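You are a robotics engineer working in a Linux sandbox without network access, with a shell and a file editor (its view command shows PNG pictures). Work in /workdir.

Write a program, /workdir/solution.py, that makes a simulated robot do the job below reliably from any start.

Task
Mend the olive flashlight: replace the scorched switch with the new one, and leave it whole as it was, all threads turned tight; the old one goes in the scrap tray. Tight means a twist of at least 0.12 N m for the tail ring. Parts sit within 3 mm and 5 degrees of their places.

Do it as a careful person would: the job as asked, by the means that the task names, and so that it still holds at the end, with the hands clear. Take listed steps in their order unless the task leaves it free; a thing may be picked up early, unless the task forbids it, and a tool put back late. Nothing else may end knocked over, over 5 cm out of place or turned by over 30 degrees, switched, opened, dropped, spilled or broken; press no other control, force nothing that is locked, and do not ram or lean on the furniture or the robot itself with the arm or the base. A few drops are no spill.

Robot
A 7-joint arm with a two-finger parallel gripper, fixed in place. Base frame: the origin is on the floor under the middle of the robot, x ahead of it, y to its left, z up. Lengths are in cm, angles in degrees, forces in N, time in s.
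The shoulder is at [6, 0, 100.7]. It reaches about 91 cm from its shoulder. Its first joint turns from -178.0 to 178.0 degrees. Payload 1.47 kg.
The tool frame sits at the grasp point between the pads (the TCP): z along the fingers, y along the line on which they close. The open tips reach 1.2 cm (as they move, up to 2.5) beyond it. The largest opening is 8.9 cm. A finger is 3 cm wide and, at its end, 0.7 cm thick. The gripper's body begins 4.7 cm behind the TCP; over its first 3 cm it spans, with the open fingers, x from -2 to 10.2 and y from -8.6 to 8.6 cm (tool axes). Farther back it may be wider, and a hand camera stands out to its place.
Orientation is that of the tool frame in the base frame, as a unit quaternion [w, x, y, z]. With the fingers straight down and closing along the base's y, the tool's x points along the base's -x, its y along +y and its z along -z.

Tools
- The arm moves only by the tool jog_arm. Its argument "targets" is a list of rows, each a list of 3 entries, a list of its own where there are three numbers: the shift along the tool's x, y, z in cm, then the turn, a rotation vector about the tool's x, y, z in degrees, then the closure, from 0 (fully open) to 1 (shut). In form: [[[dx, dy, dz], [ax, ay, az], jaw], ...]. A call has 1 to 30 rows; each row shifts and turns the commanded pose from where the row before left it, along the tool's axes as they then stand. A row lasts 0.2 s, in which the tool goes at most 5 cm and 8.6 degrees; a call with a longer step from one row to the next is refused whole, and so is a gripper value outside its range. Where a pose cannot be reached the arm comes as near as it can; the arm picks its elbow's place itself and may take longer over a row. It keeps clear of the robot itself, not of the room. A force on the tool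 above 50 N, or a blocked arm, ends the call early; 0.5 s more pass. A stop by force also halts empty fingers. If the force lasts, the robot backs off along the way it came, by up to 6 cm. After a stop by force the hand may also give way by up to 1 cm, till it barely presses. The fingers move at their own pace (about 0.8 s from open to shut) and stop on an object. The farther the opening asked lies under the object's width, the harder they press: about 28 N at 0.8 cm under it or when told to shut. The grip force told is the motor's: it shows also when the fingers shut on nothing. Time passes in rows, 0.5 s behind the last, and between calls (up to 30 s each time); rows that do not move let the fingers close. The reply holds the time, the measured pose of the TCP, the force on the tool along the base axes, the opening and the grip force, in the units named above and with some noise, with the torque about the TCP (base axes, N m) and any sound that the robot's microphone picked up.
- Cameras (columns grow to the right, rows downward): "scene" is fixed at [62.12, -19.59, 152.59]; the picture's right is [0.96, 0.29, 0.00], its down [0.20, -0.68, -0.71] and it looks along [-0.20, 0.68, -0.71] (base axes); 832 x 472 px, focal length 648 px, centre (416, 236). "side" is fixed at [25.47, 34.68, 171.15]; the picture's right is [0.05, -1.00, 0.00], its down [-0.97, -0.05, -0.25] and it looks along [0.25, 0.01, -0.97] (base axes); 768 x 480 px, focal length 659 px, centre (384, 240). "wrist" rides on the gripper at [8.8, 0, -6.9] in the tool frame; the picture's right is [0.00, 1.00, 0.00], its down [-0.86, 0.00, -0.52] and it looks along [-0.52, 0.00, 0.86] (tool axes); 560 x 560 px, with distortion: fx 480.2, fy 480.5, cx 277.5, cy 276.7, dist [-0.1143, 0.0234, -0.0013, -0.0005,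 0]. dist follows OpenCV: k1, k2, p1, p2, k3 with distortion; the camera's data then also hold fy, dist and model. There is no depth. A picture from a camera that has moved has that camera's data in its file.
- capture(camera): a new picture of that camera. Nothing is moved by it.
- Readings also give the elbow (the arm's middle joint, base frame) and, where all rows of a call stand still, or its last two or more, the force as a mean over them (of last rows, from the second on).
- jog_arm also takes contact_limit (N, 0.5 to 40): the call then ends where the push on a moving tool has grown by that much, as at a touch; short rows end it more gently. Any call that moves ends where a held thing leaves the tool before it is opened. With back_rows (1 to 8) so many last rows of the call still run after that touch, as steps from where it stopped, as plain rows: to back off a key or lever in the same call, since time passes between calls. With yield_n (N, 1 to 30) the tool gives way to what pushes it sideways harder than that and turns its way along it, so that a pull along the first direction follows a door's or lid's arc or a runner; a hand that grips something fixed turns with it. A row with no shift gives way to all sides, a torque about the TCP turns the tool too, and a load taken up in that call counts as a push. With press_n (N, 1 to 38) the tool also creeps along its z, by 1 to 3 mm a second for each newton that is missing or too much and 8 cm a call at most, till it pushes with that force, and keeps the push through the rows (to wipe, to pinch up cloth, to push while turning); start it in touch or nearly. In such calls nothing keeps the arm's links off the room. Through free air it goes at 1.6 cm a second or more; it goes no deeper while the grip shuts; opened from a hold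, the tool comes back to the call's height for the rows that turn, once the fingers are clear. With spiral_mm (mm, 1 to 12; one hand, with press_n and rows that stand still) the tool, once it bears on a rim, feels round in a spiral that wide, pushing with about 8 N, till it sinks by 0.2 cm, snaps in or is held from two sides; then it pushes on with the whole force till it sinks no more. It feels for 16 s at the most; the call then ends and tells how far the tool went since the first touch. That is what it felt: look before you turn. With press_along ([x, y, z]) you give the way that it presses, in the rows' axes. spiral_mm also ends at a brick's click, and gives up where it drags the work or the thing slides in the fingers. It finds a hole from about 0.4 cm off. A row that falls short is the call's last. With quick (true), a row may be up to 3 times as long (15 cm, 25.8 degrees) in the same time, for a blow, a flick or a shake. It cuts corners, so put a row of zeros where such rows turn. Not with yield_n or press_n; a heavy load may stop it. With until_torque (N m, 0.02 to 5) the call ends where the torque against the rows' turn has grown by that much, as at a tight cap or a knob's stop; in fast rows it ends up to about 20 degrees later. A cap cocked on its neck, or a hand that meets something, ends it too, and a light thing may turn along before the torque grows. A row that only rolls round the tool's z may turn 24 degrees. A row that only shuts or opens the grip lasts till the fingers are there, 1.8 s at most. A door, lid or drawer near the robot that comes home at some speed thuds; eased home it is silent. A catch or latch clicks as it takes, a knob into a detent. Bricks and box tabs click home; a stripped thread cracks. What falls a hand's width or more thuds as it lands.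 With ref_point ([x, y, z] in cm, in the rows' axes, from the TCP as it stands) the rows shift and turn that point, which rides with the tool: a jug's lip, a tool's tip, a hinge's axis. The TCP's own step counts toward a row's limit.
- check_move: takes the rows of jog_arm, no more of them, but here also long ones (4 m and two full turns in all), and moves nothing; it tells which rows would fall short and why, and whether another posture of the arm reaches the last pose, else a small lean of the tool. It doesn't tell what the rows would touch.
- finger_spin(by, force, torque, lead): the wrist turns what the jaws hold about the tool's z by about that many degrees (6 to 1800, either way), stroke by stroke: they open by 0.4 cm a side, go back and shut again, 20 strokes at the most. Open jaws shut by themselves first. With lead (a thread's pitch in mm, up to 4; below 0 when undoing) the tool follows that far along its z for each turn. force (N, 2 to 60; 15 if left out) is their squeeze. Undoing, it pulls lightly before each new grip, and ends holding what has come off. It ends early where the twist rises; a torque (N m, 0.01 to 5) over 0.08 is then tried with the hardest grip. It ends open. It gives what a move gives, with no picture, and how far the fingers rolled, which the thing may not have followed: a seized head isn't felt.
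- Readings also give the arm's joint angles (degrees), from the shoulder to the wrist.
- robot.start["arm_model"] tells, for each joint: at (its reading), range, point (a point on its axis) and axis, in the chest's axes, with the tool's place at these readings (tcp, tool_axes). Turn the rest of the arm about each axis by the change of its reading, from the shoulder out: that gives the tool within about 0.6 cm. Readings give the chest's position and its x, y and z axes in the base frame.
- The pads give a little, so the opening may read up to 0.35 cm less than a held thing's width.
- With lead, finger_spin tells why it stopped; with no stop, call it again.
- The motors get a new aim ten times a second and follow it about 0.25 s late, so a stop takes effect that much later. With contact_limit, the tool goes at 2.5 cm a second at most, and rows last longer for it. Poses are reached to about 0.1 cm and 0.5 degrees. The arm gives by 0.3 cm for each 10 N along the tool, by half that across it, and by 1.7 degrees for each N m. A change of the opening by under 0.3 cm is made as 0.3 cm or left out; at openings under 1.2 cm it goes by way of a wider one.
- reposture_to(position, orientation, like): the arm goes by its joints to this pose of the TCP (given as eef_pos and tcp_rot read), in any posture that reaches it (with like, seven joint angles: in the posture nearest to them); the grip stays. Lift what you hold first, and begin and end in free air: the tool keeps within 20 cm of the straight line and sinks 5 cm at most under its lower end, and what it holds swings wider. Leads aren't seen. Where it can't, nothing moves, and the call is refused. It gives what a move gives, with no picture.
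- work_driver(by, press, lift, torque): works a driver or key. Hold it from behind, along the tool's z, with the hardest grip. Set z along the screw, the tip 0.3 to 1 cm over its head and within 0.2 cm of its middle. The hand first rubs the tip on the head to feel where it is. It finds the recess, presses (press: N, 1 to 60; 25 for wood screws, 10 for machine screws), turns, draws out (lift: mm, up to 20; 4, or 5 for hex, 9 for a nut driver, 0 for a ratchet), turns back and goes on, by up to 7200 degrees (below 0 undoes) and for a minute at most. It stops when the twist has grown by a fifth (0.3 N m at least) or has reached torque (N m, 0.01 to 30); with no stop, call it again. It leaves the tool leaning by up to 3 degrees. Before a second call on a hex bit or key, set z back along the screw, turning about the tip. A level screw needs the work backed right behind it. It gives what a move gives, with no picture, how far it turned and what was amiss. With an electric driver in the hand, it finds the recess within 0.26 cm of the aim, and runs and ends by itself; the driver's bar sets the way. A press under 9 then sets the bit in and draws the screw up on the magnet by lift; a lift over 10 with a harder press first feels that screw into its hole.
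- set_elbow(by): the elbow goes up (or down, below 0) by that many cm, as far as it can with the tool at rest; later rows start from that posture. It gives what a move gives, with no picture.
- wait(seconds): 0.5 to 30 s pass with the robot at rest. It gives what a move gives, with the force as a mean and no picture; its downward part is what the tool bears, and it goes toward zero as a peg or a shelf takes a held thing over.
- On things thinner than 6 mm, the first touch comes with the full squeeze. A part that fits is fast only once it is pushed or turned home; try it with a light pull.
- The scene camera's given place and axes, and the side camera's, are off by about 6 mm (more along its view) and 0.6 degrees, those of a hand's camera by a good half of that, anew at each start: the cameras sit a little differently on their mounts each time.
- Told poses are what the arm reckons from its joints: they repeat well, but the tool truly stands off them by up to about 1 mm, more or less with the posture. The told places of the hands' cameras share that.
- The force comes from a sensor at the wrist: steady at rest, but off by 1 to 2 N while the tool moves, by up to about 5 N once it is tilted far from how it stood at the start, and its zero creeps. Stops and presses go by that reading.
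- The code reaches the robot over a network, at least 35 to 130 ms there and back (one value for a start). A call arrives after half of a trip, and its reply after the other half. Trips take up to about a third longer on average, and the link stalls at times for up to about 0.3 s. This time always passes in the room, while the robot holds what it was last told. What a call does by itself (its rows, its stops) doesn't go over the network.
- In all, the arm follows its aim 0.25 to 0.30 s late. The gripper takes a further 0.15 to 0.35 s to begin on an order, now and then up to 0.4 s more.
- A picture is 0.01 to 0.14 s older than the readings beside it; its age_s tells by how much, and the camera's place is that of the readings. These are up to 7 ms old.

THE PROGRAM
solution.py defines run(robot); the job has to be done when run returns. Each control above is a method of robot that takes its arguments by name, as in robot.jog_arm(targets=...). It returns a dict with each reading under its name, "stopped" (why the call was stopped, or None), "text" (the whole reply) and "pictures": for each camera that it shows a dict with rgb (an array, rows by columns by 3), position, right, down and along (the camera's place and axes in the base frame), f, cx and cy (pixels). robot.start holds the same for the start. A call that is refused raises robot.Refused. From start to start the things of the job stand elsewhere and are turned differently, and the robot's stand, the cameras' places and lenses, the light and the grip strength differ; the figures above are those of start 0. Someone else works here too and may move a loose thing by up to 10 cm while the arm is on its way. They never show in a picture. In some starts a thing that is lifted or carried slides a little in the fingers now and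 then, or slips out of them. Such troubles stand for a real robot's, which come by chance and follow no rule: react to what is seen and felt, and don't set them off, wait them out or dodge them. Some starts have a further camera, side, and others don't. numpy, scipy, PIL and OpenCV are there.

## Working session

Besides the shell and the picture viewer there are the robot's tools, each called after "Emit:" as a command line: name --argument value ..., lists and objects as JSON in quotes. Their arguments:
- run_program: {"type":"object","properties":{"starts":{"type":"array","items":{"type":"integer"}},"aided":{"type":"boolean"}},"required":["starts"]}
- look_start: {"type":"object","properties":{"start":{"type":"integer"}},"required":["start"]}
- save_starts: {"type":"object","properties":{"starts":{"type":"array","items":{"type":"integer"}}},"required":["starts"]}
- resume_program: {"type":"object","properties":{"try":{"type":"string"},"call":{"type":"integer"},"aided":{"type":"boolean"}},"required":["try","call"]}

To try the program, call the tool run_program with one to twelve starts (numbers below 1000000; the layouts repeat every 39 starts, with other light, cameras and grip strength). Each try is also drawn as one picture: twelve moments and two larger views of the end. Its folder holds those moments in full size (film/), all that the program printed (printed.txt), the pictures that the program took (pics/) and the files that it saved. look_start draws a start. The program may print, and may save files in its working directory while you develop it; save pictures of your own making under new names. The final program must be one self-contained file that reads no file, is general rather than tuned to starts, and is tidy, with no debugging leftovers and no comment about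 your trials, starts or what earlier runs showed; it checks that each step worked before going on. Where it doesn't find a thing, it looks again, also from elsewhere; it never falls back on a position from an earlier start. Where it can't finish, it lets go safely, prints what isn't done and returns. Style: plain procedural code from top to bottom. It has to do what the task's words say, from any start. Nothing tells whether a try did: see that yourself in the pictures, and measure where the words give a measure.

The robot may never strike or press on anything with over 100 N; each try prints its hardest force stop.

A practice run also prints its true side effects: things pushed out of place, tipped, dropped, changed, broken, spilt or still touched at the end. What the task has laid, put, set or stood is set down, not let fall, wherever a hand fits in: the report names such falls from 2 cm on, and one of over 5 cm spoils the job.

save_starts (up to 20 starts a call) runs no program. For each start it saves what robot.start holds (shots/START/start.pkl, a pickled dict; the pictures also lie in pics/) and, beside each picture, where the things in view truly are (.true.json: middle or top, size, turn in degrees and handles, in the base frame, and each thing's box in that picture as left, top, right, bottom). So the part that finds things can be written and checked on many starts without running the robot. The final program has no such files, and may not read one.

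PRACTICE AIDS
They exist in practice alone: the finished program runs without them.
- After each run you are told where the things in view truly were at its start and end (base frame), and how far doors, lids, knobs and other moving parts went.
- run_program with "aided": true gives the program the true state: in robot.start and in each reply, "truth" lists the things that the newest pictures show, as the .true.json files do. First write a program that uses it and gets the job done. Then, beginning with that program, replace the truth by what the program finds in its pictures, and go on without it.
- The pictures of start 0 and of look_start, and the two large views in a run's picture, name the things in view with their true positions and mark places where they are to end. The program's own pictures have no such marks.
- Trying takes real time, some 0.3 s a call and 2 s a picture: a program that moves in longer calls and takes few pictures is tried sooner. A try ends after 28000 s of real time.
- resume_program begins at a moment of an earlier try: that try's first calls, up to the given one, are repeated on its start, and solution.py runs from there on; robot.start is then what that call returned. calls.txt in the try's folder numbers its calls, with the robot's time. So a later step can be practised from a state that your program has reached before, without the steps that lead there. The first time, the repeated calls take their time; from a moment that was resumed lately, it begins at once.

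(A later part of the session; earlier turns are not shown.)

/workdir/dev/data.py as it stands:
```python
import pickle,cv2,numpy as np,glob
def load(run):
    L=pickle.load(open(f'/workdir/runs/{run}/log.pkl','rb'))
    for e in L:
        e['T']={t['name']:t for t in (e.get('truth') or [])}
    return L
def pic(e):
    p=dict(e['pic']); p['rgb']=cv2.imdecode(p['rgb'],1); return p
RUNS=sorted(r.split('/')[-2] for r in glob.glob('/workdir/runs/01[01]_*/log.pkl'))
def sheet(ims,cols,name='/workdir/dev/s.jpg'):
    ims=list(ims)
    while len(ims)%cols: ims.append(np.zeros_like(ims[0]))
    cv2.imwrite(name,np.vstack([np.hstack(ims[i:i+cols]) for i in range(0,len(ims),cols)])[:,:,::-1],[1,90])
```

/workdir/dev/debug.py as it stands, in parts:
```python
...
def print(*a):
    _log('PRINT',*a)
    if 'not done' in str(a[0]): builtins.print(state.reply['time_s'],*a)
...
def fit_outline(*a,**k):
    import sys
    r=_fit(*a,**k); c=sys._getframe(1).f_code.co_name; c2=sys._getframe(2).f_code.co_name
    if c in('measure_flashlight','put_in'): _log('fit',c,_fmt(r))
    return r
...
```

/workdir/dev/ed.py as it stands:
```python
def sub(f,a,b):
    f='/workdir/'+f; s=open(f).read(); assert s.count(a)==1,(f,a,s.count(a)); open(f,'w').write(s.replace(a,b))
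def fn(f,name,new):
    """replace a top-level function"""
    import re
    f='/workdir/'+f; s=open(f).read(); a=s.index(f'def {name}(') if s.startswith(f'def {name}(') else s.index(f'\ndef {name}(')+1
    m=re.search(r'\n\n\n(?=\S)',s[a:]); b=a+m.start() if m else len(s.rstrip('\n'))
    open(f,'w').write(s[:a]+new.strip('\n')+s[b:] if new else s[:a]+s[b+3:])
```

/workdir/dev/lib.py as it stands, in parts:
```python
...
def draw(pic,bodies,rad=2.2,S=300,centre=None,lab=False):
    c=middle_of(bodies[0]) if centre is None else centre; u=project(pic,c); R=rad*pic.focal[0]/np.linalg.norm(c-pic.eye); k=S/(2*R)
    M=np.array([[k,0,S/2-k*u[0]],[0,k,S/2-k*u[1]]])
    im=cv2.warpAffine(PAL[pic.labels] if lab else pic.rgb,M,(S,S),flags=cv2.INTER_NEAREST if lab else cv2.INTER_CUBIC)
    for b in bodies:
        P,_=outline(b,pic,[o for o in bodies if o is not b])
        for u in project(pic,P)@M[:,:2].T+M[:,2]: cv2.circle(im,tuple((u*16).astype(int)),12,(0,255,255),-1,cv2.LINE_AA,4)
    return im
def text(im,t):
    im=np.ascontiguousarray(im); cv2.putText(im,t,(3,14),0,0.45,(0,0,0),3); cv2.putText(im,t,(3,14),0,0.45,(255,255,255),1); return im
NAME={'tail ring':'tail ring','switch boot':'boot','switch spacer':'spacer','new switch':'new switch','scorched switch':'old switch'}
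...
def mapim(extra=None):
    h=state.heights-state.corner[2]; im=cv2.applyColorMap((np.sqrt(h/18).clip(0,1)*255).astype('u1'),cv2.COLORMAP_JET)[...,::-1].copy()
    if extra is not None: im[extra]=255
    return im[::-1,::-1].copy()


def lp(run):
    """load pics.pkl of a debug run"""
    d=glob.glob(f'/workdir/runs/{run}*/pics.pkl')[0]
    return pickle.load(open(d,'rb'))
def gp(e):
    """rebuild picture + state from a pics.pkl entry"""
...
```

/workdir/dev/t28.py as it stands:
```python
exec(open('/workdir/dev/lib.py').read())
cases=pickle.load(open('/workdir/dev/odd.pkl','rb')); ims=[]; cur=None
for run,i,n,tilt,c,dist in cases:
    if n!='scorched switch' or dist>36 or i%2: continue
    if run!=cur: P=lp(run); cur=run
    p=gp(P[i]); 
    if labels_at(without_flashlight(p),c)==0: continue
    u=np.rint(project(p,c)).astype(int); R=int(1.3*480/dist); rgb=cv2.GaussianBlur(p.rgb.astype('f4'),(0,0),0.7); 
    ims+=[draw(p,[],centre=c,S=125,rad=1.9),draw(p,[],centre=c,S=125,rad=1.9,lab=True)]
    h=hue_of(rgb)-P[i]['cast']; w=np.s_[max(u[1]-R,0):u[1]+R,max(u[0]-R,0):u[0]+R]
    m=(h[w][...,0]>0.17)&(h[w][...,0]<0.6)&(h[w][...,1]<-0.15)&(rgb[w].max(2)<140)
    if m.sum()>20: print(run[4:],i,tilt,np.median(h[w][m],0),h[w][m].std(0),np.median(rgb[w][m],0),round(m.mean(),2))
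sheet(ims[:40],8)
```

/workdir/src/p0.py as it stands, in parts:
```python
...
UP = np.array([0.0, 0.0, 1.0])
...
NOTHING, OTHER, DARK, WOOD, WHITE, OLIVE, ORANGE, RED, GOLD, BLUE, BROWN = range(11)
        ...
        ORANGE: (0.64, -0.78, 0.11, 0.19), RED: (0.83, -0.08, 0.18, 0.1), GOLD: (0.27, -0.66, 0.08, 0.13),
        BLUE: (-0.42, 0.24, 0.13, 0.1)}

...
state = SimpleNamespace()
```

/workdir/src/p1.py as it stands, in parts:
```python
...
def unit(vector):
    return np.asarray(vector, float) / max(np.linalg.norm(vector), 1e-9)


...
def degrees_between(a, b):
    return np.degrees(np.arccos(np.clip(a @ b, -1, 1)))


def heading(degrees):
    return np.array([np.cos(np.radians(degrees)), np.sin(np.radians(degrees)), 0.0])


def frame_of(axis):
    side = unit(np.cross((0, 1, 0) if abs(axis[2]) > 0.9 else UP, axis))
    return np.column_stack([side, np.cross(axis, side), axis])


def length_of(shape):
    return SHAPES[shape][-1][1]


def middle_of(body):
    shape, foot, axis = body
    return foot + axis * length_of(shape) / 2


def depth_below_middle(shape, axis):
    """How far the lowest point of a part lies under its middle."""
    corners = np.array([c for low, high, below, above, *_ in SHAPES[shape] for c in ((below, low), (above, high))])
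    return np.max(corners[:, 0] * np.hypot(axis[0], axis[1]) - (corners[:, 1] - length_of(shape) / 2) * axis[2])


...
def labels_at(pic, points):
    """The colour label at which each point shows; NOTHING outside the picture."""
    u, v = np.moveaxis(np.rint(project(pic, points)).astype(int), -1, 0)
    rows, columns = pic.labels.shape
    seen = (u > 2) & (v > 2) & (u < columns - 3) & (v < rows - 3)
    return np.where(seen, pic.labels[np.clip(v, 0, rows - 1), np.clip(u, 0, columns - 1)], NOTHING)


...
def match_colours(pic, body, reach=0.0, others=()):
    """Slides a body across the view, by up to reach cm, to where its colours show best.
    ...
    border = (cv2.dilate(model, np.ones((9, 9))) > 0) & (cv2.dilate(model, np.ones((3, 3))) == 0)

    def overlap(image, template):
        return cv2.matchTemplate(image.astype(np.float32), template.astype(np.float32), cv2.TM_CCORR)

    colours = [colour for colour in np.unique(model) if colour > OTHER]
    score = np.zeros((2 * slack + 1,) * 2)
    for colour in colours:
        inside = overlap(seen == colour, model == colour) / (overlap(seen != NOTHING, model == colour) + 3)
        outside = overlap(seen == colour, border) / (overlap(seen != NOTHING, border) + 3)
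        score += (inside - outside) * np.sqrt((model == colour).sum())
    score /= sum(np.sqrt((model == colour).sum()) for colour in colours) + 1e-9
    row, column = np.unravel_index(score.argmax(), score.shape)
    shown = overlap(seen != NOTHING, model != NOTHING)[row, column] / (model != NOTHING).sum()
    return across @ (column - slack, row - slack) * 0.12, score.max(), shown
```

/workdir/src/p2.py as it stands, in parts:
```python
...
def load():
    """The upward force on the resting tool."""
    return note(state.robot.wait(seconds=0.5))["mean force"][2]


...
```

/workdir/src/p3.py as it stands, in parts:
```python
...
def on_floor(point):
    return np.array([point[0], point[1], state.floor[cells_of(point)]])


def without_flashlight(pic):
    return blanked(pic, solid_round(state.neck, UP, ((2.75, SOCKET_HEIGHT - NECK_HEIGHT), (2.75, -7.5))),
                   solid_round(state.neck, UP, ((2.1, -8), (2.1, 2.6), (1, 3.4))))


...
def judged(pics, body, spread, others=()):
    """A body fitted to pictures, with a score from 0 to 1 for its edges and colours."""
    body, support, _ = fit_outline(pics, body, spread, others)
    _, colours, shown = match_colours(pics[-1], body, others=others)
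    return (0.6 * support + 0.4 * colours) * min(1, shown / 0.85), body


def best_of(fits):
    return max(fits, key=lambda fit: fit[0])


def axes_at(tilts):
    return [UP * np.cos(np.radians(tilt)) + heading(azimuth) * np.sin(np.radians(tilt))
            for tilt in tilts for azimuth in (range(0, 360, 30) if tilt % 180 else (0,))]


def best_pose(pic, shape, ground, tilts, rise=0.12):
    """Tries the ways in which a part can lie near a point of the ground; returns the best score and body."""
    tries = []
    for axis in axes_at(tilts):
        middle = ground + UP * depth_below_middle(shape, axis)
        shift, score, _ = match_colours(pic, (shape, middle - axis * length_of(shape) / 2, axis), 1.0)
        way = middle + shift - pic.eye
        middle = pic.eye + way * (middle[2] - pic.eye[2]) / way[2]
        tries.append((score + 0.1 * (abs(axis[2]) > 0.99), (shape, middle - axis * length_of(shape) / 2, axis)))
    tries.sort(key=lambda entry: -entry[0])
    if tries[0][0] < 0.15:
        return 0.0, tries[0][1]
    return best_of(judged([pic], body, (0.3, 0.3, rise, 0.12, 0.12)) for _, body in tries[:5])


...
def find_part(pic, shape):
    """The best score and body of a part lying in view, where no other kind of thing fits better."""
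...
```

View /workdir/dev/s.jpg

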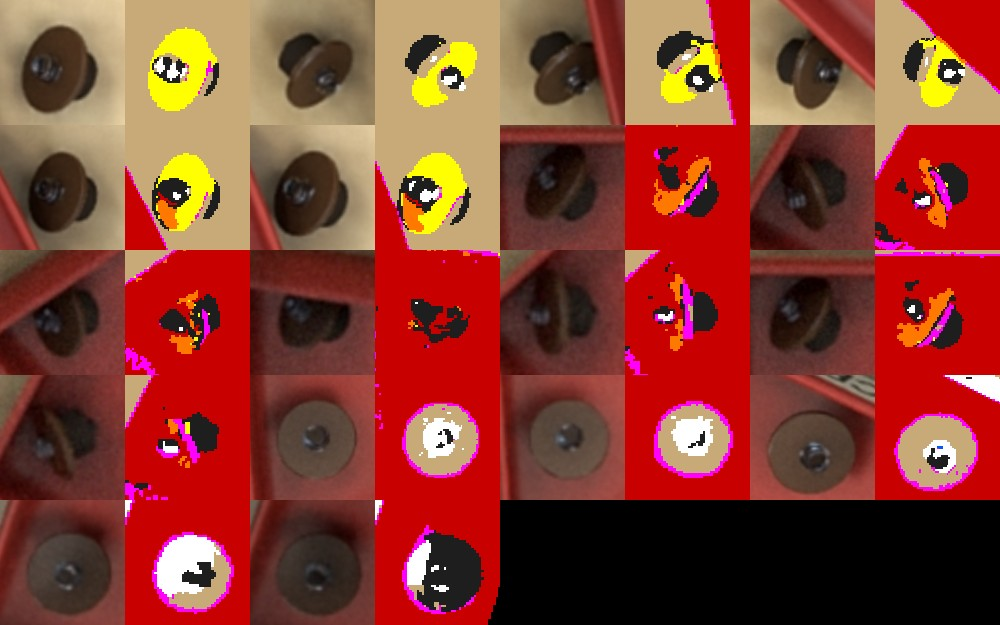

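```bash
cd /workdir && python3 - <<'E'
import sys; sys.path.insert(0,'dev')
from ed import *
sub('src/p0.py','BLUE: (-0.42, 0.24, 0.13, 0.1)}','BLUE: (-0.42, 0.24, 0.13, 0.1), BROWN: (0.33, -0.28, 0.09, 0.085)}')
E
cat dev/ed.py; python3 dev/t28.py >/dev/null; 
cat > dev/t30.py <<'E'
exec(open('/workdir/dev/lib.py').read())
# regression of find_part on recorded pictures with truth
import collections,os
from multiprocessing import Pool
def cases_of(d):
    P=pickle.load(open(d,'rb')); out=[]; seen=collections.Counter()
    for i,e in enumerate(P):
        if e['cam']!='wrist' or 'mat' not in e['st'] or not np.unpackbits(e['st']['mat']).any() or e['held']: continue
        for n,t in e['T'].items():
            if n in NAME and 76<t['centre'][2]<82:
                s=e['shot']; c=np.array(t['centre']); q=(c-s['position'])@np.column_stack([s['right'],s['down'],s['along']])
                key=(n,tuple(np.round(c)),t['tilt'])
                if 20<q[2]<34 and abs(q[0]/q[2])<0.35 and -0.45<q[1]/q[2]<0.25 and seen[key]<(4 if t['tilt']>5 else 1):
                    p=gp(e)
                    if (labels_at(without_flashlight(p),c+np.array([(1.3,0,0),(-1.3,0,0),(0,1.3,0),(0,-1.3,0)]))==0).any(): continue
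                    seen[key]+=1; sc,b=find_part(p,NAME[n])
                    out.append((d.split('/')[-2],i,NAME[n],t['tilt'],sc,np.linalg.norm((middle_of(b)-c)[:2]) if b else 9,degrees_between(b[2],UP) if b else -1,c))
    return out
if __name__=='__main__':
    ds=[d for r in sys.argv[1:] for d in sorted(glob.glob(f'/workdir/runs/{r}*/pics.pkl'))]
    R=sum(Pool(2).map(cases_of,ds),[]); pickle.dump(R,open('/workdir/dev/t30.pkl','wb'))
    G=collections.defaultdict(list)
    for r in R: G[r[2],round(r[3]/8)*8].append(r)
    for k in sorted(G):
        v=np.array([r[4:7] for r in G[k]]); print(k,len(v),'score',np.percentile(v[:,0],[0,10,50]),'err',np.percentile(v[:,1],[50,100]),'tilt',np.percentile(v[:,2],[0,50,100]))
    for r in R:
        if r[4]<0.56 or r[5]>0.6 or abs(r[6]-r[3])>12: print(r[:4],np.array(r[4:7]),r[7])
E
time python3 dev/t30.py 019 017
```

```text
def sub(f,a,b):
    f='/workdir/'+f; s=open(f).read(); assert s.count(a)==1,(f,a,s.count(a)); open(f,'w').write(s.replace(a,b))
def fn(f,name,new):
    """replace a top-level function"""
    import re
    f='/workdir/'+f; s=open(f).read(); a=s.index(f'def {name}(') if s.startswith(f'def {name}(') else s.index(f'\ndef {name}(')+1
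    m=re.search(r'\n\n\n(?=\S)',s[a:]); b=a+m.start() if m else len(s.rstrip('\n'))
    open(f,'w').write(s[:a]+new.strip('\n')+s[b:] if new else s[:a]+s[b+3:])
('boot', 0) 19 score [0.78 0.8  0.83] err [0.16 0.28] tilt [0.63 1.63 2.41]
('boot', 112) 3 score [0.5  0.52 0.63] err [0.07 0.08] tilt [ 89.31 113.46 114.92]
('boot', 176) 9 score [0.76 0.77 0.79] err [0.12 0.16] tilt [178.29 179.46 179.85]
('new switch', 0) 24 score [0.59 0.62 0.69] err [0.13 0.35] tilt [0.29 1.43 2.66]
('new switch', 32) 20 score [0.49 0.55 0.61] err [0.09 0.26] tilt [31.1  32.38 33.85]
('new switch', 48) 4 score [0.4 0.4 0.4] err [0.22 0.25] tilt [33.95 34.67 35.19]
('new switch', 120) 2 score [0.58 0.58 0.59] err [0.07 0.07] tilt [117.95 118.03 118.11]
('old switch', 0) 18 score [0.67 0.68 0.74] err [0.09 0.24] tilt [0.51 0.99 1.9 ]
('old switch', 120) 8 score [0.   0.   0.49] err [0.08 9.  ] tilt [ -1.   119.09 119.87]
('old switch', 144) 4 score [0.   0.18 0.6 ] err [0.19 9.  ] tilt [ -1.   144.54 145.37]
('spacer', 0) 22 score [0.77 0.79 0.86] err [0.12 0.33] tilt [0.21 0.59 2.7 ]
('spacer', 176) 4 score [0.71 0.72 0.75] err [0.08 0.12] tilt [0.31 0.52 0.67]
('tail ring', 0) 18 score [0.67 0.71 0.8 ] err [0.08 0.27] tilt [0.05 0.44 0.96]
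('tail ring', 16) 11 score [0.55 0.58 0.61] err [0.29 0.51] tilt [ 2.06  5.24 87.61]
('tail ring', 88) 5 score [0.67 0.68 0.72] err [0.16 0.21] tilt [89.17 89.49 92.09]
('tail ring', 160) 4 score [0.47 0.47 0.5 ] err [0.16 0.49] tilt [ 89.3  135.48 179.12]
('019_start13', 32, 'old switch', 119) [  0.56   0.04 119.87] [73.1 32.1 77. ]
('019_start13', 33, 'old switch', 119) [  0.56   0.07 119.23] [73.1 32.1 77. ]
('019_start14', 31, 'tail ring', 20) [ 0.65  0.1  87.61] [50.7 30.8 77.9]
('019_start14', 35, 'tail ring', 20) [0.55 0.29 2.06] [50.7 30.8 77.9]
('019_start14', 36, 'tail ring', 20) [0.61 0.46 3.09] [50.7 30.8 77.9]
('019_start14', 39, 'tail ring', 20) [0.66 0.51 2.14] [50.7 30.8 77.9]
('019_start14', 52, 'boot', 115) [ 0.5   0.08 89.31] [39.8 31.7 77.6]
('019_start17', 30, 'spacer', 180) [0.78 0.06 0.67] [47.4 43.4 76.7]
('019_start17', 31, 'spacer', 180) [0.75 0.08 0.31] [47.4 43.4 76.7]
('019_start17', 33, 'spacer', 180) [0.71 0.12 0.58] [47.4 43.4 76.7]
('019_start17', 34, 'spacer', 180) [0.76 0.09 0.47] [47.4 43.4 76.7]
('019_start22', 27, 'tail ring', 160) [ 0.61  0.49 93.62] [52.5 40.8 77.9]
('019_start22', 33, 'tail ring', 160) [  0.47   0.16 177.34] [52.5 40.8 77.9]
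('019_start22', 35, 'tail ring', 160) [  0.49   0.16 179.12] [52.5 40.8 77.9]
('019_start22', 45, 'tail ring', 160) [ 0.52  0.13 89.3 ] [52.5 40.8 77.9]
('019_start7', 26, 'old switch', 119) [ 0.  9. -1.] [62.6  9.8 77.4]
('019_start7', 27, 'old switch', 119) [  0.4    0.07 118.97] [62.6  9.8 77.4]
('019_start7', 29, 'old switch', 119) [ 0.  9. -1.] [62.6  9.8 77.4]
('019_start7', 30, 'old switch', 119) [  0.42   0.04 118.18] [62.6  9.8 77.4]
('019_start8', 25, 'old switch', 143) [ 0.  9. -1.] [72.1 14.6 77.4]
('017_start11', 22, 'new switch', 46) [ 0.4   0.25 35.07] [44.3 29.1 77.2]
('017_start11', 23, 'new switch', 46) [ 0.41  0.21 35.19] [44.3 29.1 77.2]
('017_start11', 25, 'new switch', 46) [ 0.4   0.21 34.27] [44.3 29.1 77.2]
('017_start11', 27, 'new switch', 46) [ 0.4   0.23 33.95] [44.3 29.1 77.2]
('017_start2', 22, 'new switch', 33) [ 0.49  0.07 33.85] [57.5 27.4 77.1]
('017_start2', 23, 'new switch', 33) [ 0.51  0.07 32.49] [57.5 27.4 77.1]
('017_start21', 31, 'new switch', 33) [ 0.55  0.09 31.64] [57.  36.9 77.1]
real	2m1.245s
user	3m52.707s
sys	0m1.054s
```

View /workdir/dev/s.jpg

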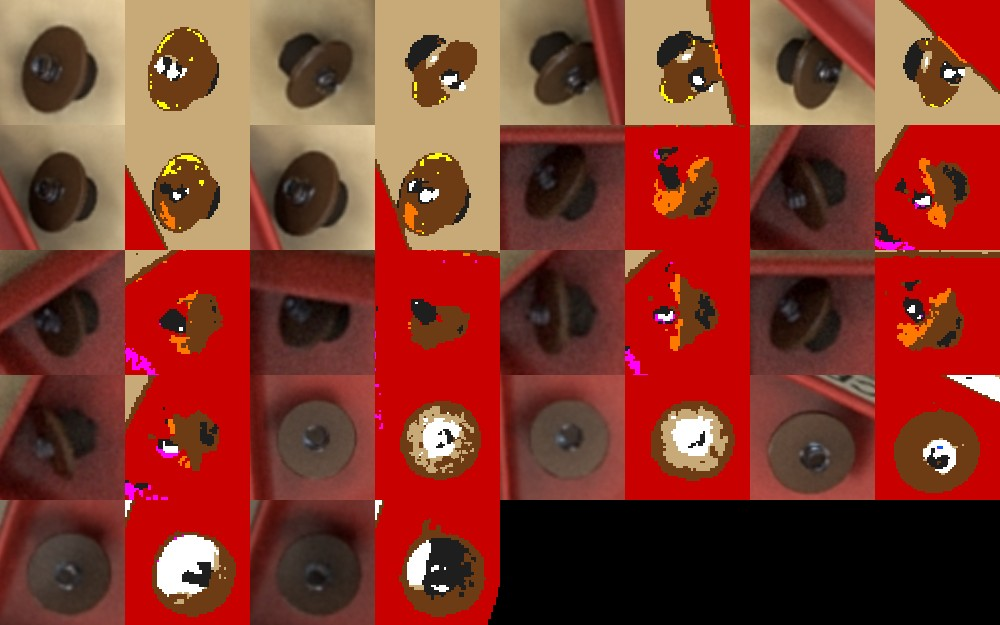

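```bash
cd /workdir && grep -n "find_part\|PRINT\|judged take" runs/017_start11/log.txt | sed -n 1,40p | cut -c1-170; cat > dev/t31.py <<'E'
exec(open('/workdir/dev/lib.py').read())
ims=[]
for run,i,n in [('017_start11',22,'new switch'),('017_start11',27,'new switch'),('017_start2',22,'new switch'),('017_start21',31,'new switch'),('019_start22',33,'tail ring'),('019_start14',36,'tail ring')]:
    P=lp(run+'/'); p=gp(P[i]); sc,b=find_part(p,n)
    q=without_flashlight(p); sup=fit_outline([q],b,(0.3,0.3,0.12,0.12,0.12))[1]; col=match_colours(q,b)[1]
    ims+=[text(draw(p,[],centre=middle_of(b),S=250),f'{run} {i}'),text(draw(p,[b],S=250),f'{sup:.2f} {col:.2f}')]
    ims+=[draw(p,[b],S=250,lab=True)]
sheet(ims,6)
E
python3 dev/t31.py
```

```text
28:  find_part pic8 new switch = (0.50,(new switch,[44.62 29.82 76.25],[-0.26 -0.51  0.82]))
29:  find_part pic9 new switch = (0.45,(new switch,[44.46 29.88 76.23],[-0.26 -0.49  0.83]))
30:  find_part pic10 new switch = (0.47,(new switch,[44.3  29.75 76.24],[-0.26 -0.51  0.82]))
31:  find_part pic11 new switch = (0.00,None)
60:   judged take (0.77,(boot,[54.76 28.09 89.67],[-0.01  0.02  1.  ]))
80:   judged take (0.62,(spacer,[54.78 28.08 88.7 ],[ 0.01 -0.    1.  ]))
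100:   judged take (0.79,(old switch,[54.77 28.02 87.89],[-0.  0.  1.]))
122:  find_part pic26 old switch = (0.83,(old switch,[67.38 16.37 76.48],[-0. -0.  1.]))
130:   find_part pic28 new switch = (0.50,(new switch,[44.42 29.67 76.25],[-0.27 -0.51  0.82]))
133:   find_part pic29 new switch = (0.53,(new switch,[44.44 29.82 76.26],[-0.26 -0.53  0.81]))
138:   judged take (0.61,(new switch,[44.53 29.76 76.29],[-0.27 -0.56  0.78]))
159:   find_part pic33 spacer = (0.89,(spacer,[46.4  38.17 76.62],[-0.01  0.01  1.  ]))
164:   judged take (0.82,(spacer,[46.4  38.28 76.65],[-0.  0.  1.]))
200: PRINT the spacer did not go into its seat
217:   find_part pic43 spacer = (0.87,(spacer,[46.89 38.21 76.62],[-0.01  0.01  1.  ]))
222:   judged take (0.83,(spacer,[46.87 38.23 76.65],[-0.  0.  1.]))
243:   find_part pic47 boot = (0.80,(boot,[50.46 41.63 76.69],[-0.02  0.    1.  ]))
248:   judged take (0.82,(boot,[50.46 41.68 76.68],[-0.03  0.01  1.  ]))
269:   find_part pic51 tail ring = (0.78,(tail ring,[41.03 34.8  76.67],[ 0. -0.  1.]))
274:   judged take (0.73,(tail ring,[41.03 34.8  76.65],[0. 0. 1.]))
298:  find_part pic55 old switch = (0.85,(old switch,[67.43 16.37 76.49],[-0.01  0.    1.  ]))
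299: PRINT the flashlight is whole, with the new switch
300: PRINT the old switch is in the scrap trayTraceback (most recent call last):
  File "/workdir/dev/t31.py", line 4, in <module>
    P=lp(run+'/'); p=gp(P[i]); sc,b=find_part(p,n)
  File "<string>", line 44, in lp
IndexError: list index out of range
```

View /workdir/dev/s.jpg

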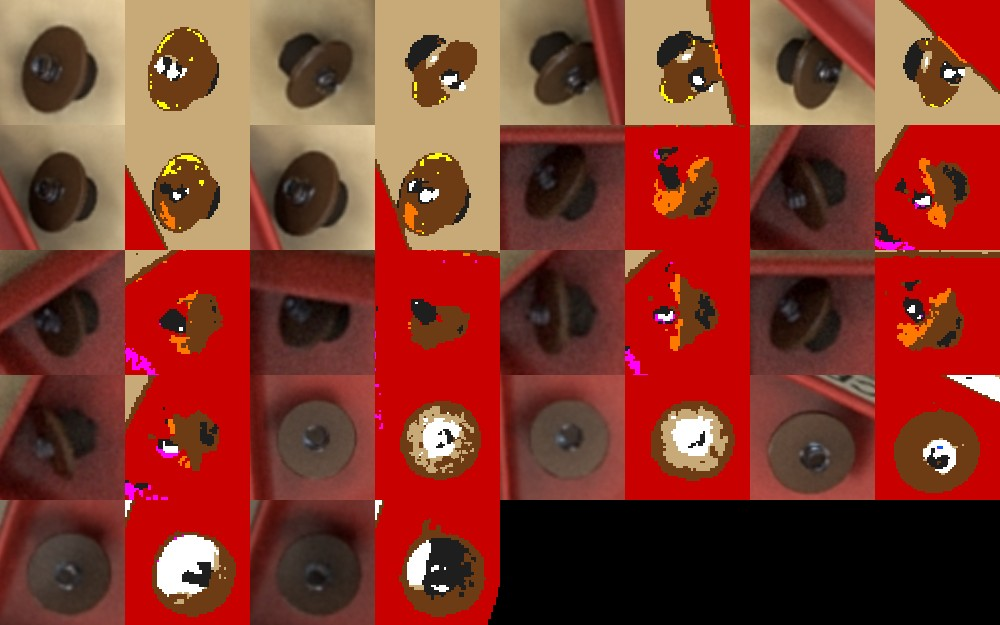

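```bash
cd /workdir && python3 - <<'E'
import sys; sys.path.insert(0,'dev')
from ed import *
sub('dev/lib.py',"d=glob.glob(f'/workdir/runs/{run}*/pics.pkl')[0]","d=sorted(glob.glob(f'/workdir/runs/{run}*/pics.pkl'),key=len)[0]")
sub('dev/t31.py',"run+'/'","run")
E
python3 dev/t31.py
```

```text
(no output)
```

View /workdir/dev/s.jpg

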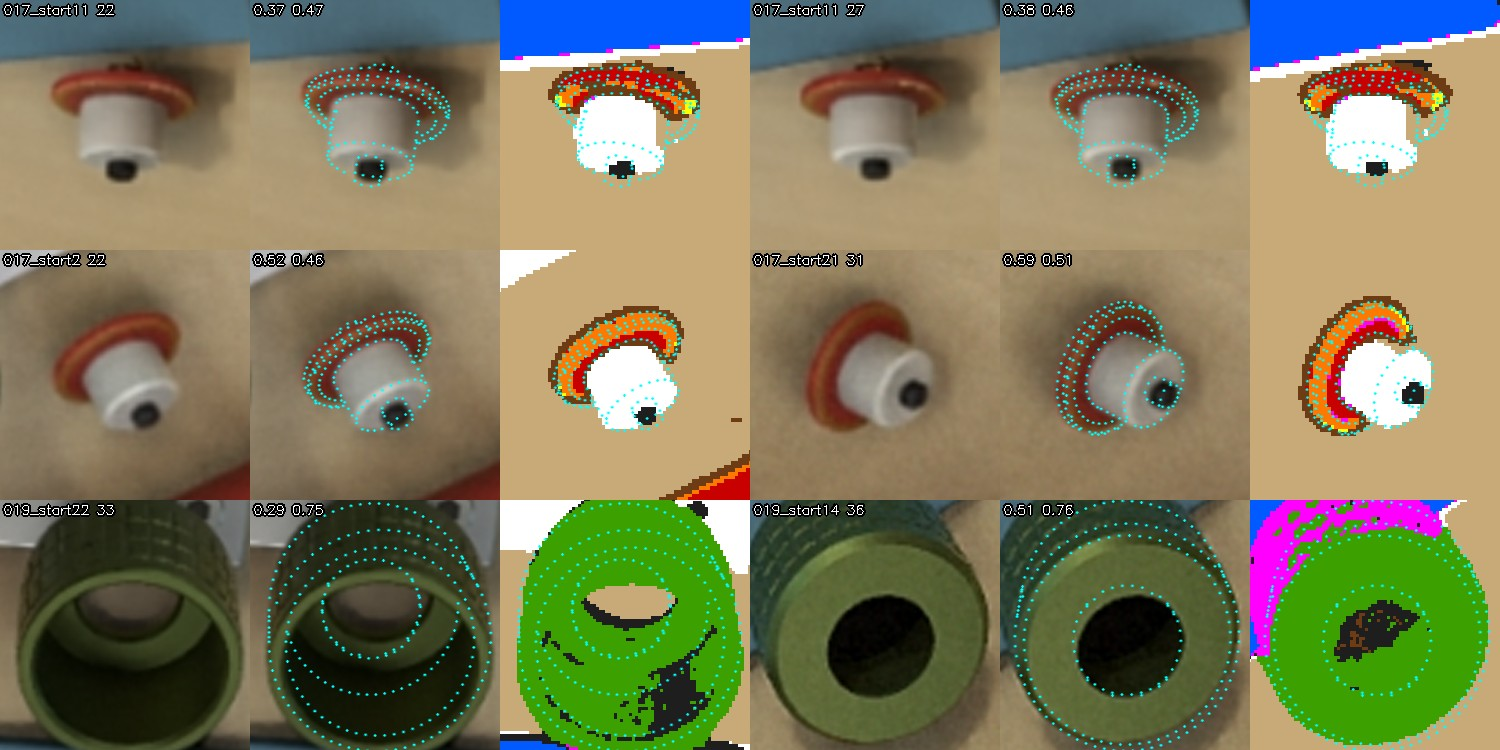

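```bash
cd /workdir && python3 - <<'E'
import sys; sys.path.insert(0,'dev')
from ed import *
sub('src/p0.py','''BROWN: (0.33, -0.28, 0.09, 0.085)}
''','''BROWN: (0.33, -0.28, 0.09, 0.085)}

# What else a colour may show as, in shade or blended with its neighbour.
KIN = {GOLD: (GOLD, ORANGE), BROWN: (BROWN, DARK, ORANGE), DARK: (DARK, BROWN)}
''')
sub('src/p1.py','''        inside = overlap(seen == colour, model == colour) / (overlap(seen != NOTHING, model == colour) + 3)
        outside = overlap(seen == colour, border) / (overlap(seen != NOTHING, border) + 3)
''','''        alike = np.isin(seen, KIN.get(colour, colour))
        inside = overlap(alike, model == colour) / (overlap(seen != NOTHING, model == colour) + 3)
        outside = overlap(alike, border) / (overlap(seen != NOTHING, border) + 3)
''')
fn('src/p3.py','best_pose','''
def laid_down(pic, shape, ground, axis):
    """A part lying on the ground with a given axis, slid to where its colours show best, with their score."""
    middle = ground + UP * depth_below_middle(shape, axis)
    shift, score, _ = match_colours(pic, (shape, middle - axis * length_of(shape) / 2, axis), 1.0)
    way = middle + shift - pic.eye
    middle = pic.eye + way * (middle[2] - pic.eye[2]) / way[2]
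    return score + 0.1 * (abs(axis[2]) > 0.99), (shape, middle - axis * length_of(shape) / 2, axis)


def best_pose(pic, shape, ground, tilts, rise=0.12):
    """Tries the ways in which a part can lie near a point of the ground; returns the best score and body.

    A part may also lean on an edge, so a middling fit is tried again at the tilts around it.
    """
    spread = (0.3, 0.3, rise, 0.12, 0.12)
    tries = sorted((laid_down(pic, shape, ground, axis) for axis in axes_at(tilts)), key=lambda entry: -entry[0])
    if tries[0][0] < 0.15:
        return 0.0, tries[0][1]
    fits = [judged([pic], body, spread) for _, body in tries[:5]]
    if 0.35 < best_of(fits)[0] < 0.68:
        for _, (_, _, axis) in sorted(fits, key=lambda fit: -fit[0])[:2]:
            leaning = [laid_down(pic, shape, ground, unit(axis + frame_of(axis) @ heading(azimuth) / 3))[1]
                       for azimuth in range(0, 360, 60)]
            fits += [(score - 0.03, body) for score, body in (judged([pic], body, spread) for body in leaning)]
    return best_of(fits)
''')
E
time python3 dev/t30.py 019 017
```

```text
('boot', 0) 19 score [0.78 0.8  0.83] err [0.16 0.28] tilt [0.63 1.63 2.41]
('boot', 112) 3 score [0.61 0.62 0.64] err [0.07 0.07] tilt [ 70.45 112.91 114.92]
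('boot', 176) 9 score [0.   0.   0.76] err [0.16 9.  ] tilt [ -1.   178.29 179.48]
('new switch', 0) 24 score [0.59 0.63 0.71] err [0.13 0.34] tilt [0.29 1.43 2.66]
('new switch', 32) 20 score [0.54 0.61 0.66] err [0.09 0.26] tilt [31.2  32.38 33.85]
('new switch', 48) 4 score [0.43 0.43 0.45] err [0.23 0.24] tilt [47.32 48.37 49.11]
('new switch', 120) 2 score [0.58 0.58 0.6 ] err [0.07 0.07] tilt [117.95 118.03 118.11]
('old switch', 0) 18 score [0.7  0.71 0.77] err [0.09 0.23] tilt [0.55 1.04 1.9 ]
('old switch', 120) 8 score [0.55 0.55 0.57] err [0.05 0.24] tilt [118.27 119.05 119.96]
('old switch', 144) 4 score [0.   0.18 0.6 ] err [0.19 9.  ] tilt [ -1.   144.47 145.37]
('spacer', 0) 22 score [0.77 0.79 0.86] err [0.12 0.33] tilt [0.21 0.59 2.7 ]
('spacer', 176) 4 score [0.71 0.72 0.75] err [0.08 0.12] tilt [0.31 0.52 0.67]
('tail ring', 0) 18 score [0.67 0.71 0.8 ] err [0.08 0.27] tilt [0.05 0.44 0.96]
('tail ring', 16) 11 score [0.65 0.65 0.73] err [0.1  0.49] tilt [ 5.48 19.21 87.61]
('tail ring', 88) 5 score [0.69 0.69 0.72] err [0.17 0.21] tilt [89.17 89.49 90.39]
('tail ring', 160) 4 score [0.53 0.57 0.68] err [0.21 0.52] tilt [ 73.98 127.31 159.63]
('019_start14', 31, 'tail ring', 20) [ 0.65  0.1  87.61] [50.7 30.8 77.9]
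('019_start14', 36, 'boot', 180) [ 0.  9. -1.] [50.7 26.  76.8]
('019_start14', 52, 'boot', 115) [ 0.61  0.03 70.45] [39.8 31.7 77.6]
('019_start14', 56, 'boot', 180) [ 0.  9. -1.] [40.1 31.6 77.4]
('019_start14', 60, 'boot', 180) [ 0.  9. -1.] [40.4 31.8 77.4]
('019_start14', 64, 'boot', 180) [ 0.  9. -1.] [40.6 31.5 77.4]
('019_start17', 30, 'spacer', 180) [0.78 0.06 0.67] [47.4 43.4 76.7]
('019_start17', 31, 'spacer', 180) [0.75 0.08 0.31] [47.4 43.4 76.7]
('019_start17', 33, 'spacer', 180) [0.71 0.12 0.58] [47.4 43.4 76.7]
('019_start17', 34, 'spacer', 180) [0.76 0.09 0.47] [47.4 43.4 76.7]
('019_start22', 27, 'tail ring', 160) [ 0.64  0.52 95.46] [52.5 40.8 77.9]
('019_start22', 45, 'tail ring', 160) [ 0.53  0.3  73.98] [52.5 40.8 77.9]
('019_start7', 27, 'old switch', 119) [  0.55   0.06 118.36] [62.6  9.8 77.4]
('019_start7', 29, 'old switch', 119) [  0.56   0.02 118.47] [62.6  9.8 77.4]
('019_start7', 30, 'old switch', 119) [  0.55   0.03 118.27] [62.6  9.8 77.4]
('019_start8', 25, 'old switch', 143) [ 0.  9. -1.] [72.1 14.6 77.4]
('017_start11', 22, 'new switch', 46) [ 0.45  0.24 49.11] [44.3 29.1 77.2]
('017_start11', 23, 'new switch', 46) [ 0.46  0.23 48.48] [44.3 29.1 77.2]
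('017_start11', 25, 'new switch', 46) [ 0.45  0.23 48.26] [44.3 29.1 77.2]
('017_start11', 27, 'new switch', 46) [ 0.43  0.22 47.32] [44.3 29.1 77.2]
('017_start2', 22, 'new switch', 33) [ 0.54  0.07 33.85] [57.5 27.4 77.1]
real	3m15.409s
user	6m15.616s
sys	0m1.147s
```

```bash
cd /workdir && sed -i 's/BROWN: (BROWN, DARK, ORANGE)/BROWN: (BROWN, DARK)/' src/p0.py && python3 - <<'E'
import sys; sys.path.insert(0,'dev')
from ed import *
s=open('dev/t31.py').read()
a=s.index('for run,i,n in'); b=s.index('\n',a)
s=s[:a]+"for run,i,n in [('017_start11',22,'new switch'),('017_start2',22,'new switch'),('019_start14',52,'boot'),('019_start14',31,'tail ring'),('019_start22',27,'tail ring'),('019_start22',45,'tail ring'),('019_start7',27,'old switch'),('019_start14',56,'boot')]:"+s[b:]
s=s.replace('S=250','S=220').replace("{sup:.2f} {col:.2f}","{sup:.2f} {col:.2f} {degrees_between(b[2],UP):.0f}").replace('sc,b=find_part(p,n)','sc,b=find_part(p,n)\n    if not b: print(run,i); continue')
open('dev/t31.py','w').write(s)
E
python3 dev/t31.py
```

```text
019_start7 27
```

View /workdir/dev/s.jpg

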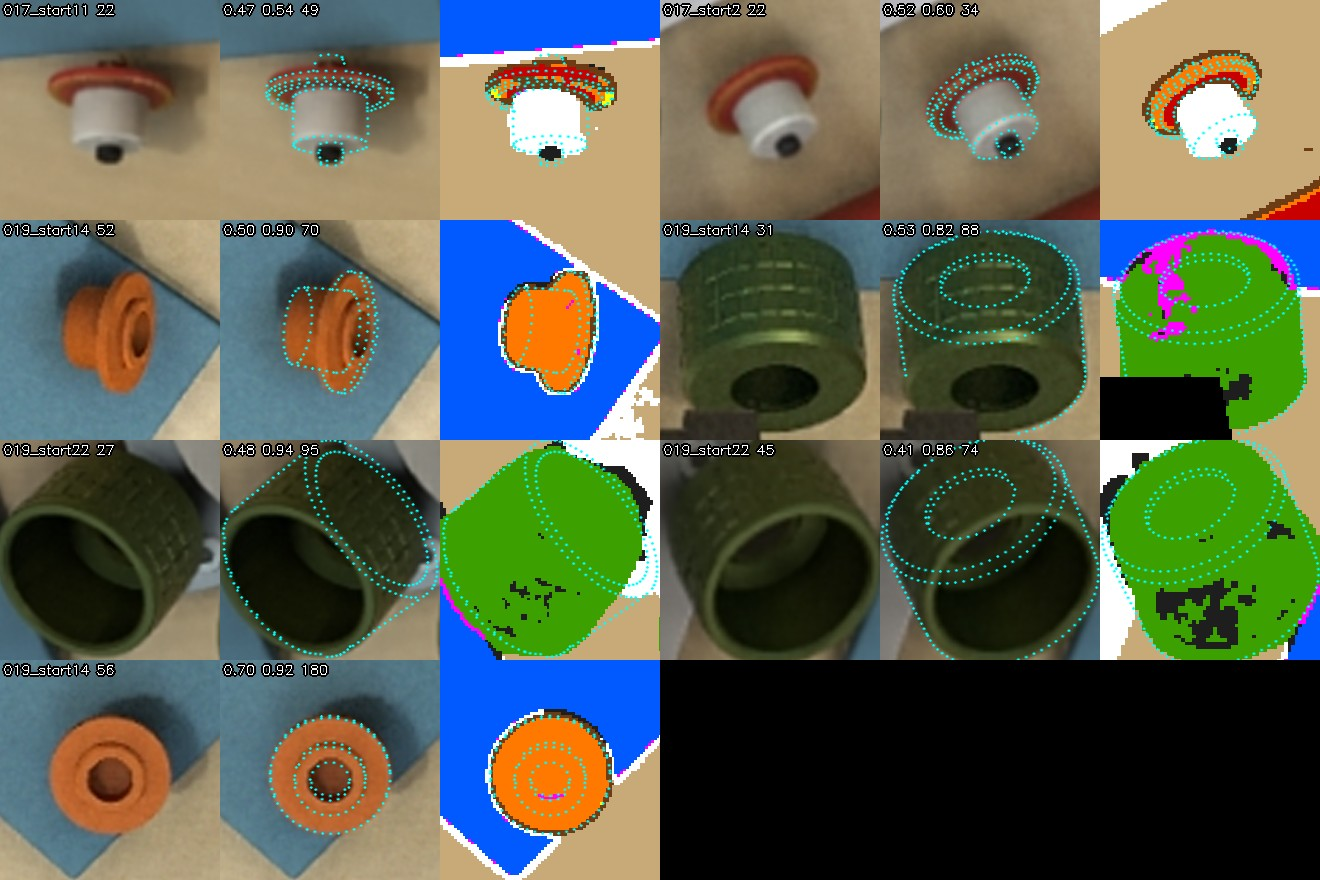

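```bash
cd /workdir && grep -n "pic3[5-9]\|pic4[0-9]\|pic5[0-9]\|judged take\|PRINT\|cheapest\|steadied" runs/019_start14/log.txt | sed -n '/pic35/,/pic58/p' | cut -c1-175 | head -60; cat > dev/t32.py <<'E'
exec(open('/workdir/dev/lib.py').read())
P=lp('019_start14'); ims=[]
for i in (36,37):
    p=gp(P[i]); c=np.array(P[i]['T']['switch boot']['centre']); print(c,on_floor(c),state.neck)
    ims.append(p.rgb)
m=mapim(); ims.append(cv2.resize(m[100:260,100:260],(560,560),interpolation=0))
sheet(ims,3)
E
python3 dev/t32.py
```

```text
188:   pic35 wrist [46.44 34.09 96.44] op 3.6 |l ring [50.7, 30.8, 77.9] 20
189:   find_part pic35 boot = (0.79,(boot,[50.79 26.01 77.55],[ 0.01 -0.   -1.  ]))
190:   cheapest list 3.60 = ([50.8  26.   96.46],z[ 0.  0. -1.]y[0.98 0.17 0.  ])
191:   pic36 wrist [50.74 26.19 96.39] op 3.6 |h boot [50.7, 26.0, 76.8] 180 |l ring [50.7, 30.8, 77.9] 20
192:   find_part pic36 boot = (0.79,(boot,[50.78 25.96 77.55],[ 0.02 -0.   -1.  ]))
194:  > take pic36 (boot,[50.78 25.96 77.55],[ 0.02 -0.   -1.  ]) t 293.7 call 205
195:   steadied pic36 (boot,[50.78 25.96 77.55],[ 0.02 -0.   -1.  ]) False = (boot,[50.78 25.96 77.55],[ 0.02 -0.   -1.  ])
196:   cheapest list 3.80 arr = ([50.56 26.67 79.27],z[ 0.14 -0.48 -0.86]y[0.97 0.26 0.01],150)
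197:   pic37 wrist [49.97 28.52 82.64] op 3.88 |h boot [50.7, 26.0, 76.8] 180 |l ring [50.7, 30.8, 77.9] 20
198:   judged take (0.27,(boot,[50.77 25.86 77.57],[ 0.01 -0.02 -1.  ]))
199: PRINT the boot is not where it was seen
202:  pic38 wrist [58.37 24.37 96.43] op 4.88 |switch [58.4, 24.4, 88.9] 0 |spacer [58.4, 24.5, 89.3] 0
204:  top_of_stack (new switch,spacer,boot,tail ring) = (pic38,(spacer,[58.45 24.4  88.73],[0. 0. 1.]))
207:   cheapest list 4.88 = ([50.79 25.96 96.46],z[ 0.  0. -1.]y[ 0.98 -0.17  0.  ])
208:   pic39 wrist [50.8  25.98 96.41] op 4.88 |h boot [50.7, 26.0, 76.8] 180 |l ring [50.7, 30.8, 77.9] 20
209:   find_part pic39 boot = (0.81,(boot,[50.76 25.97 77.55],[ 0.02 -0.01 -1.  ]))
211:  > take pic39 (boot,[50.76 25.97 77.55],[ 0.02 -0.01 -1.  ]) t 310.1 call 217
212:   steadied pic39 (boot,[50.76 25.97 77.55],[ 0.02 -0.01 -1.  ]) False = (boot,[50.76 25.97 77.55],[ 0.02 -0.01 -1.  ])
213:   cheapest list 3.80 arr = ([50.54 26.68 79.27],z[ 0.14 -0.49 -0.86]y[0.97 0.26 0.01],150)
214:   pic40 wrist [50.   28.54 82.69] op 3.81 |h boot [50.7, 26.0, 76.8] 180 |l ring [50.7, 30.8, 77.9] 20
215:   judged take (0.26,(boot,[50.78 25.86 77.58],[-0.   -0.03 -1.  ]))
216: PRINT the boot is not where it was seen
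219:  pic41 wrist [58.32 24.47 96.47] op 4.79 |switch [58.4, 24.4, 88.9] 0 |spacer [58.4, 24.5, 89.3] 0
221:  top_of_stack (new switch,spacer,boot,tail ring) = (pic41,(spacer,[58.44 24.4  88.73],[0. 0. 1.]))
224:   cheapest list 4.81 = ([50.77 25.96 96.46],z[ 0.  0. -1.]y[ 0.98 -0.17  0.  ])
225:   pic42 wrist [50.77 26.   96.45] op 4.79 |h boot [50.7, 26.0, 76.8] 180 |l ring [50.7, 30.8, 77.9] 20
226:   find_part pic42 boot = (0.80,(boot,[50.77 25.97 77.54],[ 0.01  0.01 -1.  ]))
228:  > take pic42 (boot,[50.77 25.97 77.54],[ 0.01  0.01 -1.  ]) t 325.7 call 229
229:   steadied pic42 (boot,[50.77 25.97 77.54],[ 0.01  0.01 -1.  ]) False = (boot,[50.77 25.97 77.54],[ 0.01  0.01 -1.  ])
230:   cheapest list 3.80 arr = ([50.57 26.66 79.26],z[ 0.14 -0.48 -0.87]y[0.97 0.26 0.01],150)
231:   pic43 wrist [50.01 28.57 82.7 ] op 3.81 |h boot [50.7, 26.0, 76.8] 180 |l ring [50.7, 30.8, 77.9] 20
232:   judged take (0.28,(boot,[50.77 25.81 77.58],[ 0.   -0.02 -1.  ]))
233: PRINT the boot is not where it was seen
236:  pic44 wrist [58.37 24.4  96.46] op 4.79 |switch [58.4, 24.4, 88.9] 0 |spacer [58.4, 24.5, 89.3] 0
238:  top_of_stack (new switch,spacer,boot,tail ring) = (pic44,(spacer,[58.45 24.4  88.73],[0. 0. 1.]))
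241:   cheapest list 4.81 = ([50.78 25.97 96.46],z[ 0.  0. -1.]y[ 0.98 -0.17  0.  ])
242:   pic45 wrist [50.78 25.97 96.42] op 4.79 |h boot [50.7, 26.0, 76.8] 180 |l ring [50.7, 30.8, 77.9] 20
243:   find_part pic45 boot = (0.81,(boot,[50.75 25.96 77.55],[ 0.02  0.   -1.  ]))
245:  > take pic45 (boot,[50.75 25.96 77.55],[ 0.02  0.   -1.  ]) t 341.0 call 241
246:   steadied pic45 (boot,[50.75 25.96 77.55],[ 0.02  0.   -1.  ]) False = (boot,[50.75 25.96 77.55],[ 0.02  0.   -1.  ])
247:   cheapest list 3.80 arr = ([50.54 26.67 79.27],z[ 0.14 -0.48 -0.87]y[0.97 0.26 0.02],150)
248:   pic46 wrist [49.92 28.55 82.65] op 3.81 |h boot [50.7, 26.0, 76.8] 180 |l ring [50.7, 30.8, 77.9] 20
249:   judged take (0.27,(boot,[50.79 25.81 77.59],[ 0.01 -0.02 -1.  ]))
250: PRINT the boot is not where it was seen
253:  pic47 wrist [58.38 24.37 96.42] op 4.79 |switch [58.4, 24.4, 88.9] 0 |spacer [58.4, 24.5, 89.3] 0
255:  top_of_stack (new switch,spacer,boot,tail ring) = (pic47,(spacer,[58.46 24.39 88.74],[0. 0. 1.]))
258:   cheapest list 4.81 = ([50.76 25.96 96.46],z[ 0.  0. -1.]y[ 0.98 -0.17  0.  ])
259:   pic48 wrist [50.73 25.96 96.38] op 4.79 |h boot [50.7, 26.0, 76.8] 180 |l ring [50.7, 30.8, 77.9] 20
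260:   find_part pic48 boot = (0.80,(boot,[50.79 25.97 77.55],[ 0.01  0.01 -1.  ]))
262:  > take pic48 (boot,[50.79 25.97 77.55],[ 0.01  0.01 -1.  ]) t 356.0 call 253
263:   steadied pic48 (boot,[50.79 25.97 77.55],[ 0.01  0.01 -1.  ]) False = (boot,[50.79 25.97 77.55],[ 0.01  0.01 -1.  ])
264:   cheapest list 3.80 arr = ([50.65 26.39 79.22],z[ 0.1  -0.32 -0.94]y[0.97 0.26 0.01],160)
265:   pic49 wrist [50.32 27.63 82.9 ] op 3.81 |h boot [50.7, 26.0, 76.8] 180 |l ring [50.7, 30.8, 77.9] 20
266:   judged take (0.53,(boot,[50.79 25.85 77.57],[ 0.01 -0.   -1.  ]))
267:   steadied pic49 (boot,[50.79 25.85 77.57],[ 0.01 -0.   -1.  ]) False = (boot,[50.79 25.85 77.57],[ 0.01 -0.   -1.  ])
272:   cheapest list 1.00 = ([46.54 34.12 98.96],z[ 0.  0. -1.]y[0.98 0.17 0.  ])
273:   pic50 wrist [46.49 34.14 98.99] op 1.63 |h boot [46.3, 34.7, 96.6] 159 |l ring [50.7, 30.8, 77.9] 20
274:   free_spot pic50 = [40.5  32.5  76.76]
275:   cheapest list 2.93 arr = ([39.91 34.72 79.31],z[ 0.22 -0.84 -0.5 ]y[-0.97 -0.26  0.  ])
279:  pic51 wrist [58.37 24.29 96.45] op 2.96 |switch [58.4, 24.4, 88.9] 0 |spacer [58.4, 24.5, 89.3] 0
[50.7 26.  76.8] [50.7  26.   76.16] [58.39 24.36 87.96]
[50.7 26.  76.8] [50.7  26.   76.16] [58.39 24.36 87.96]
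```

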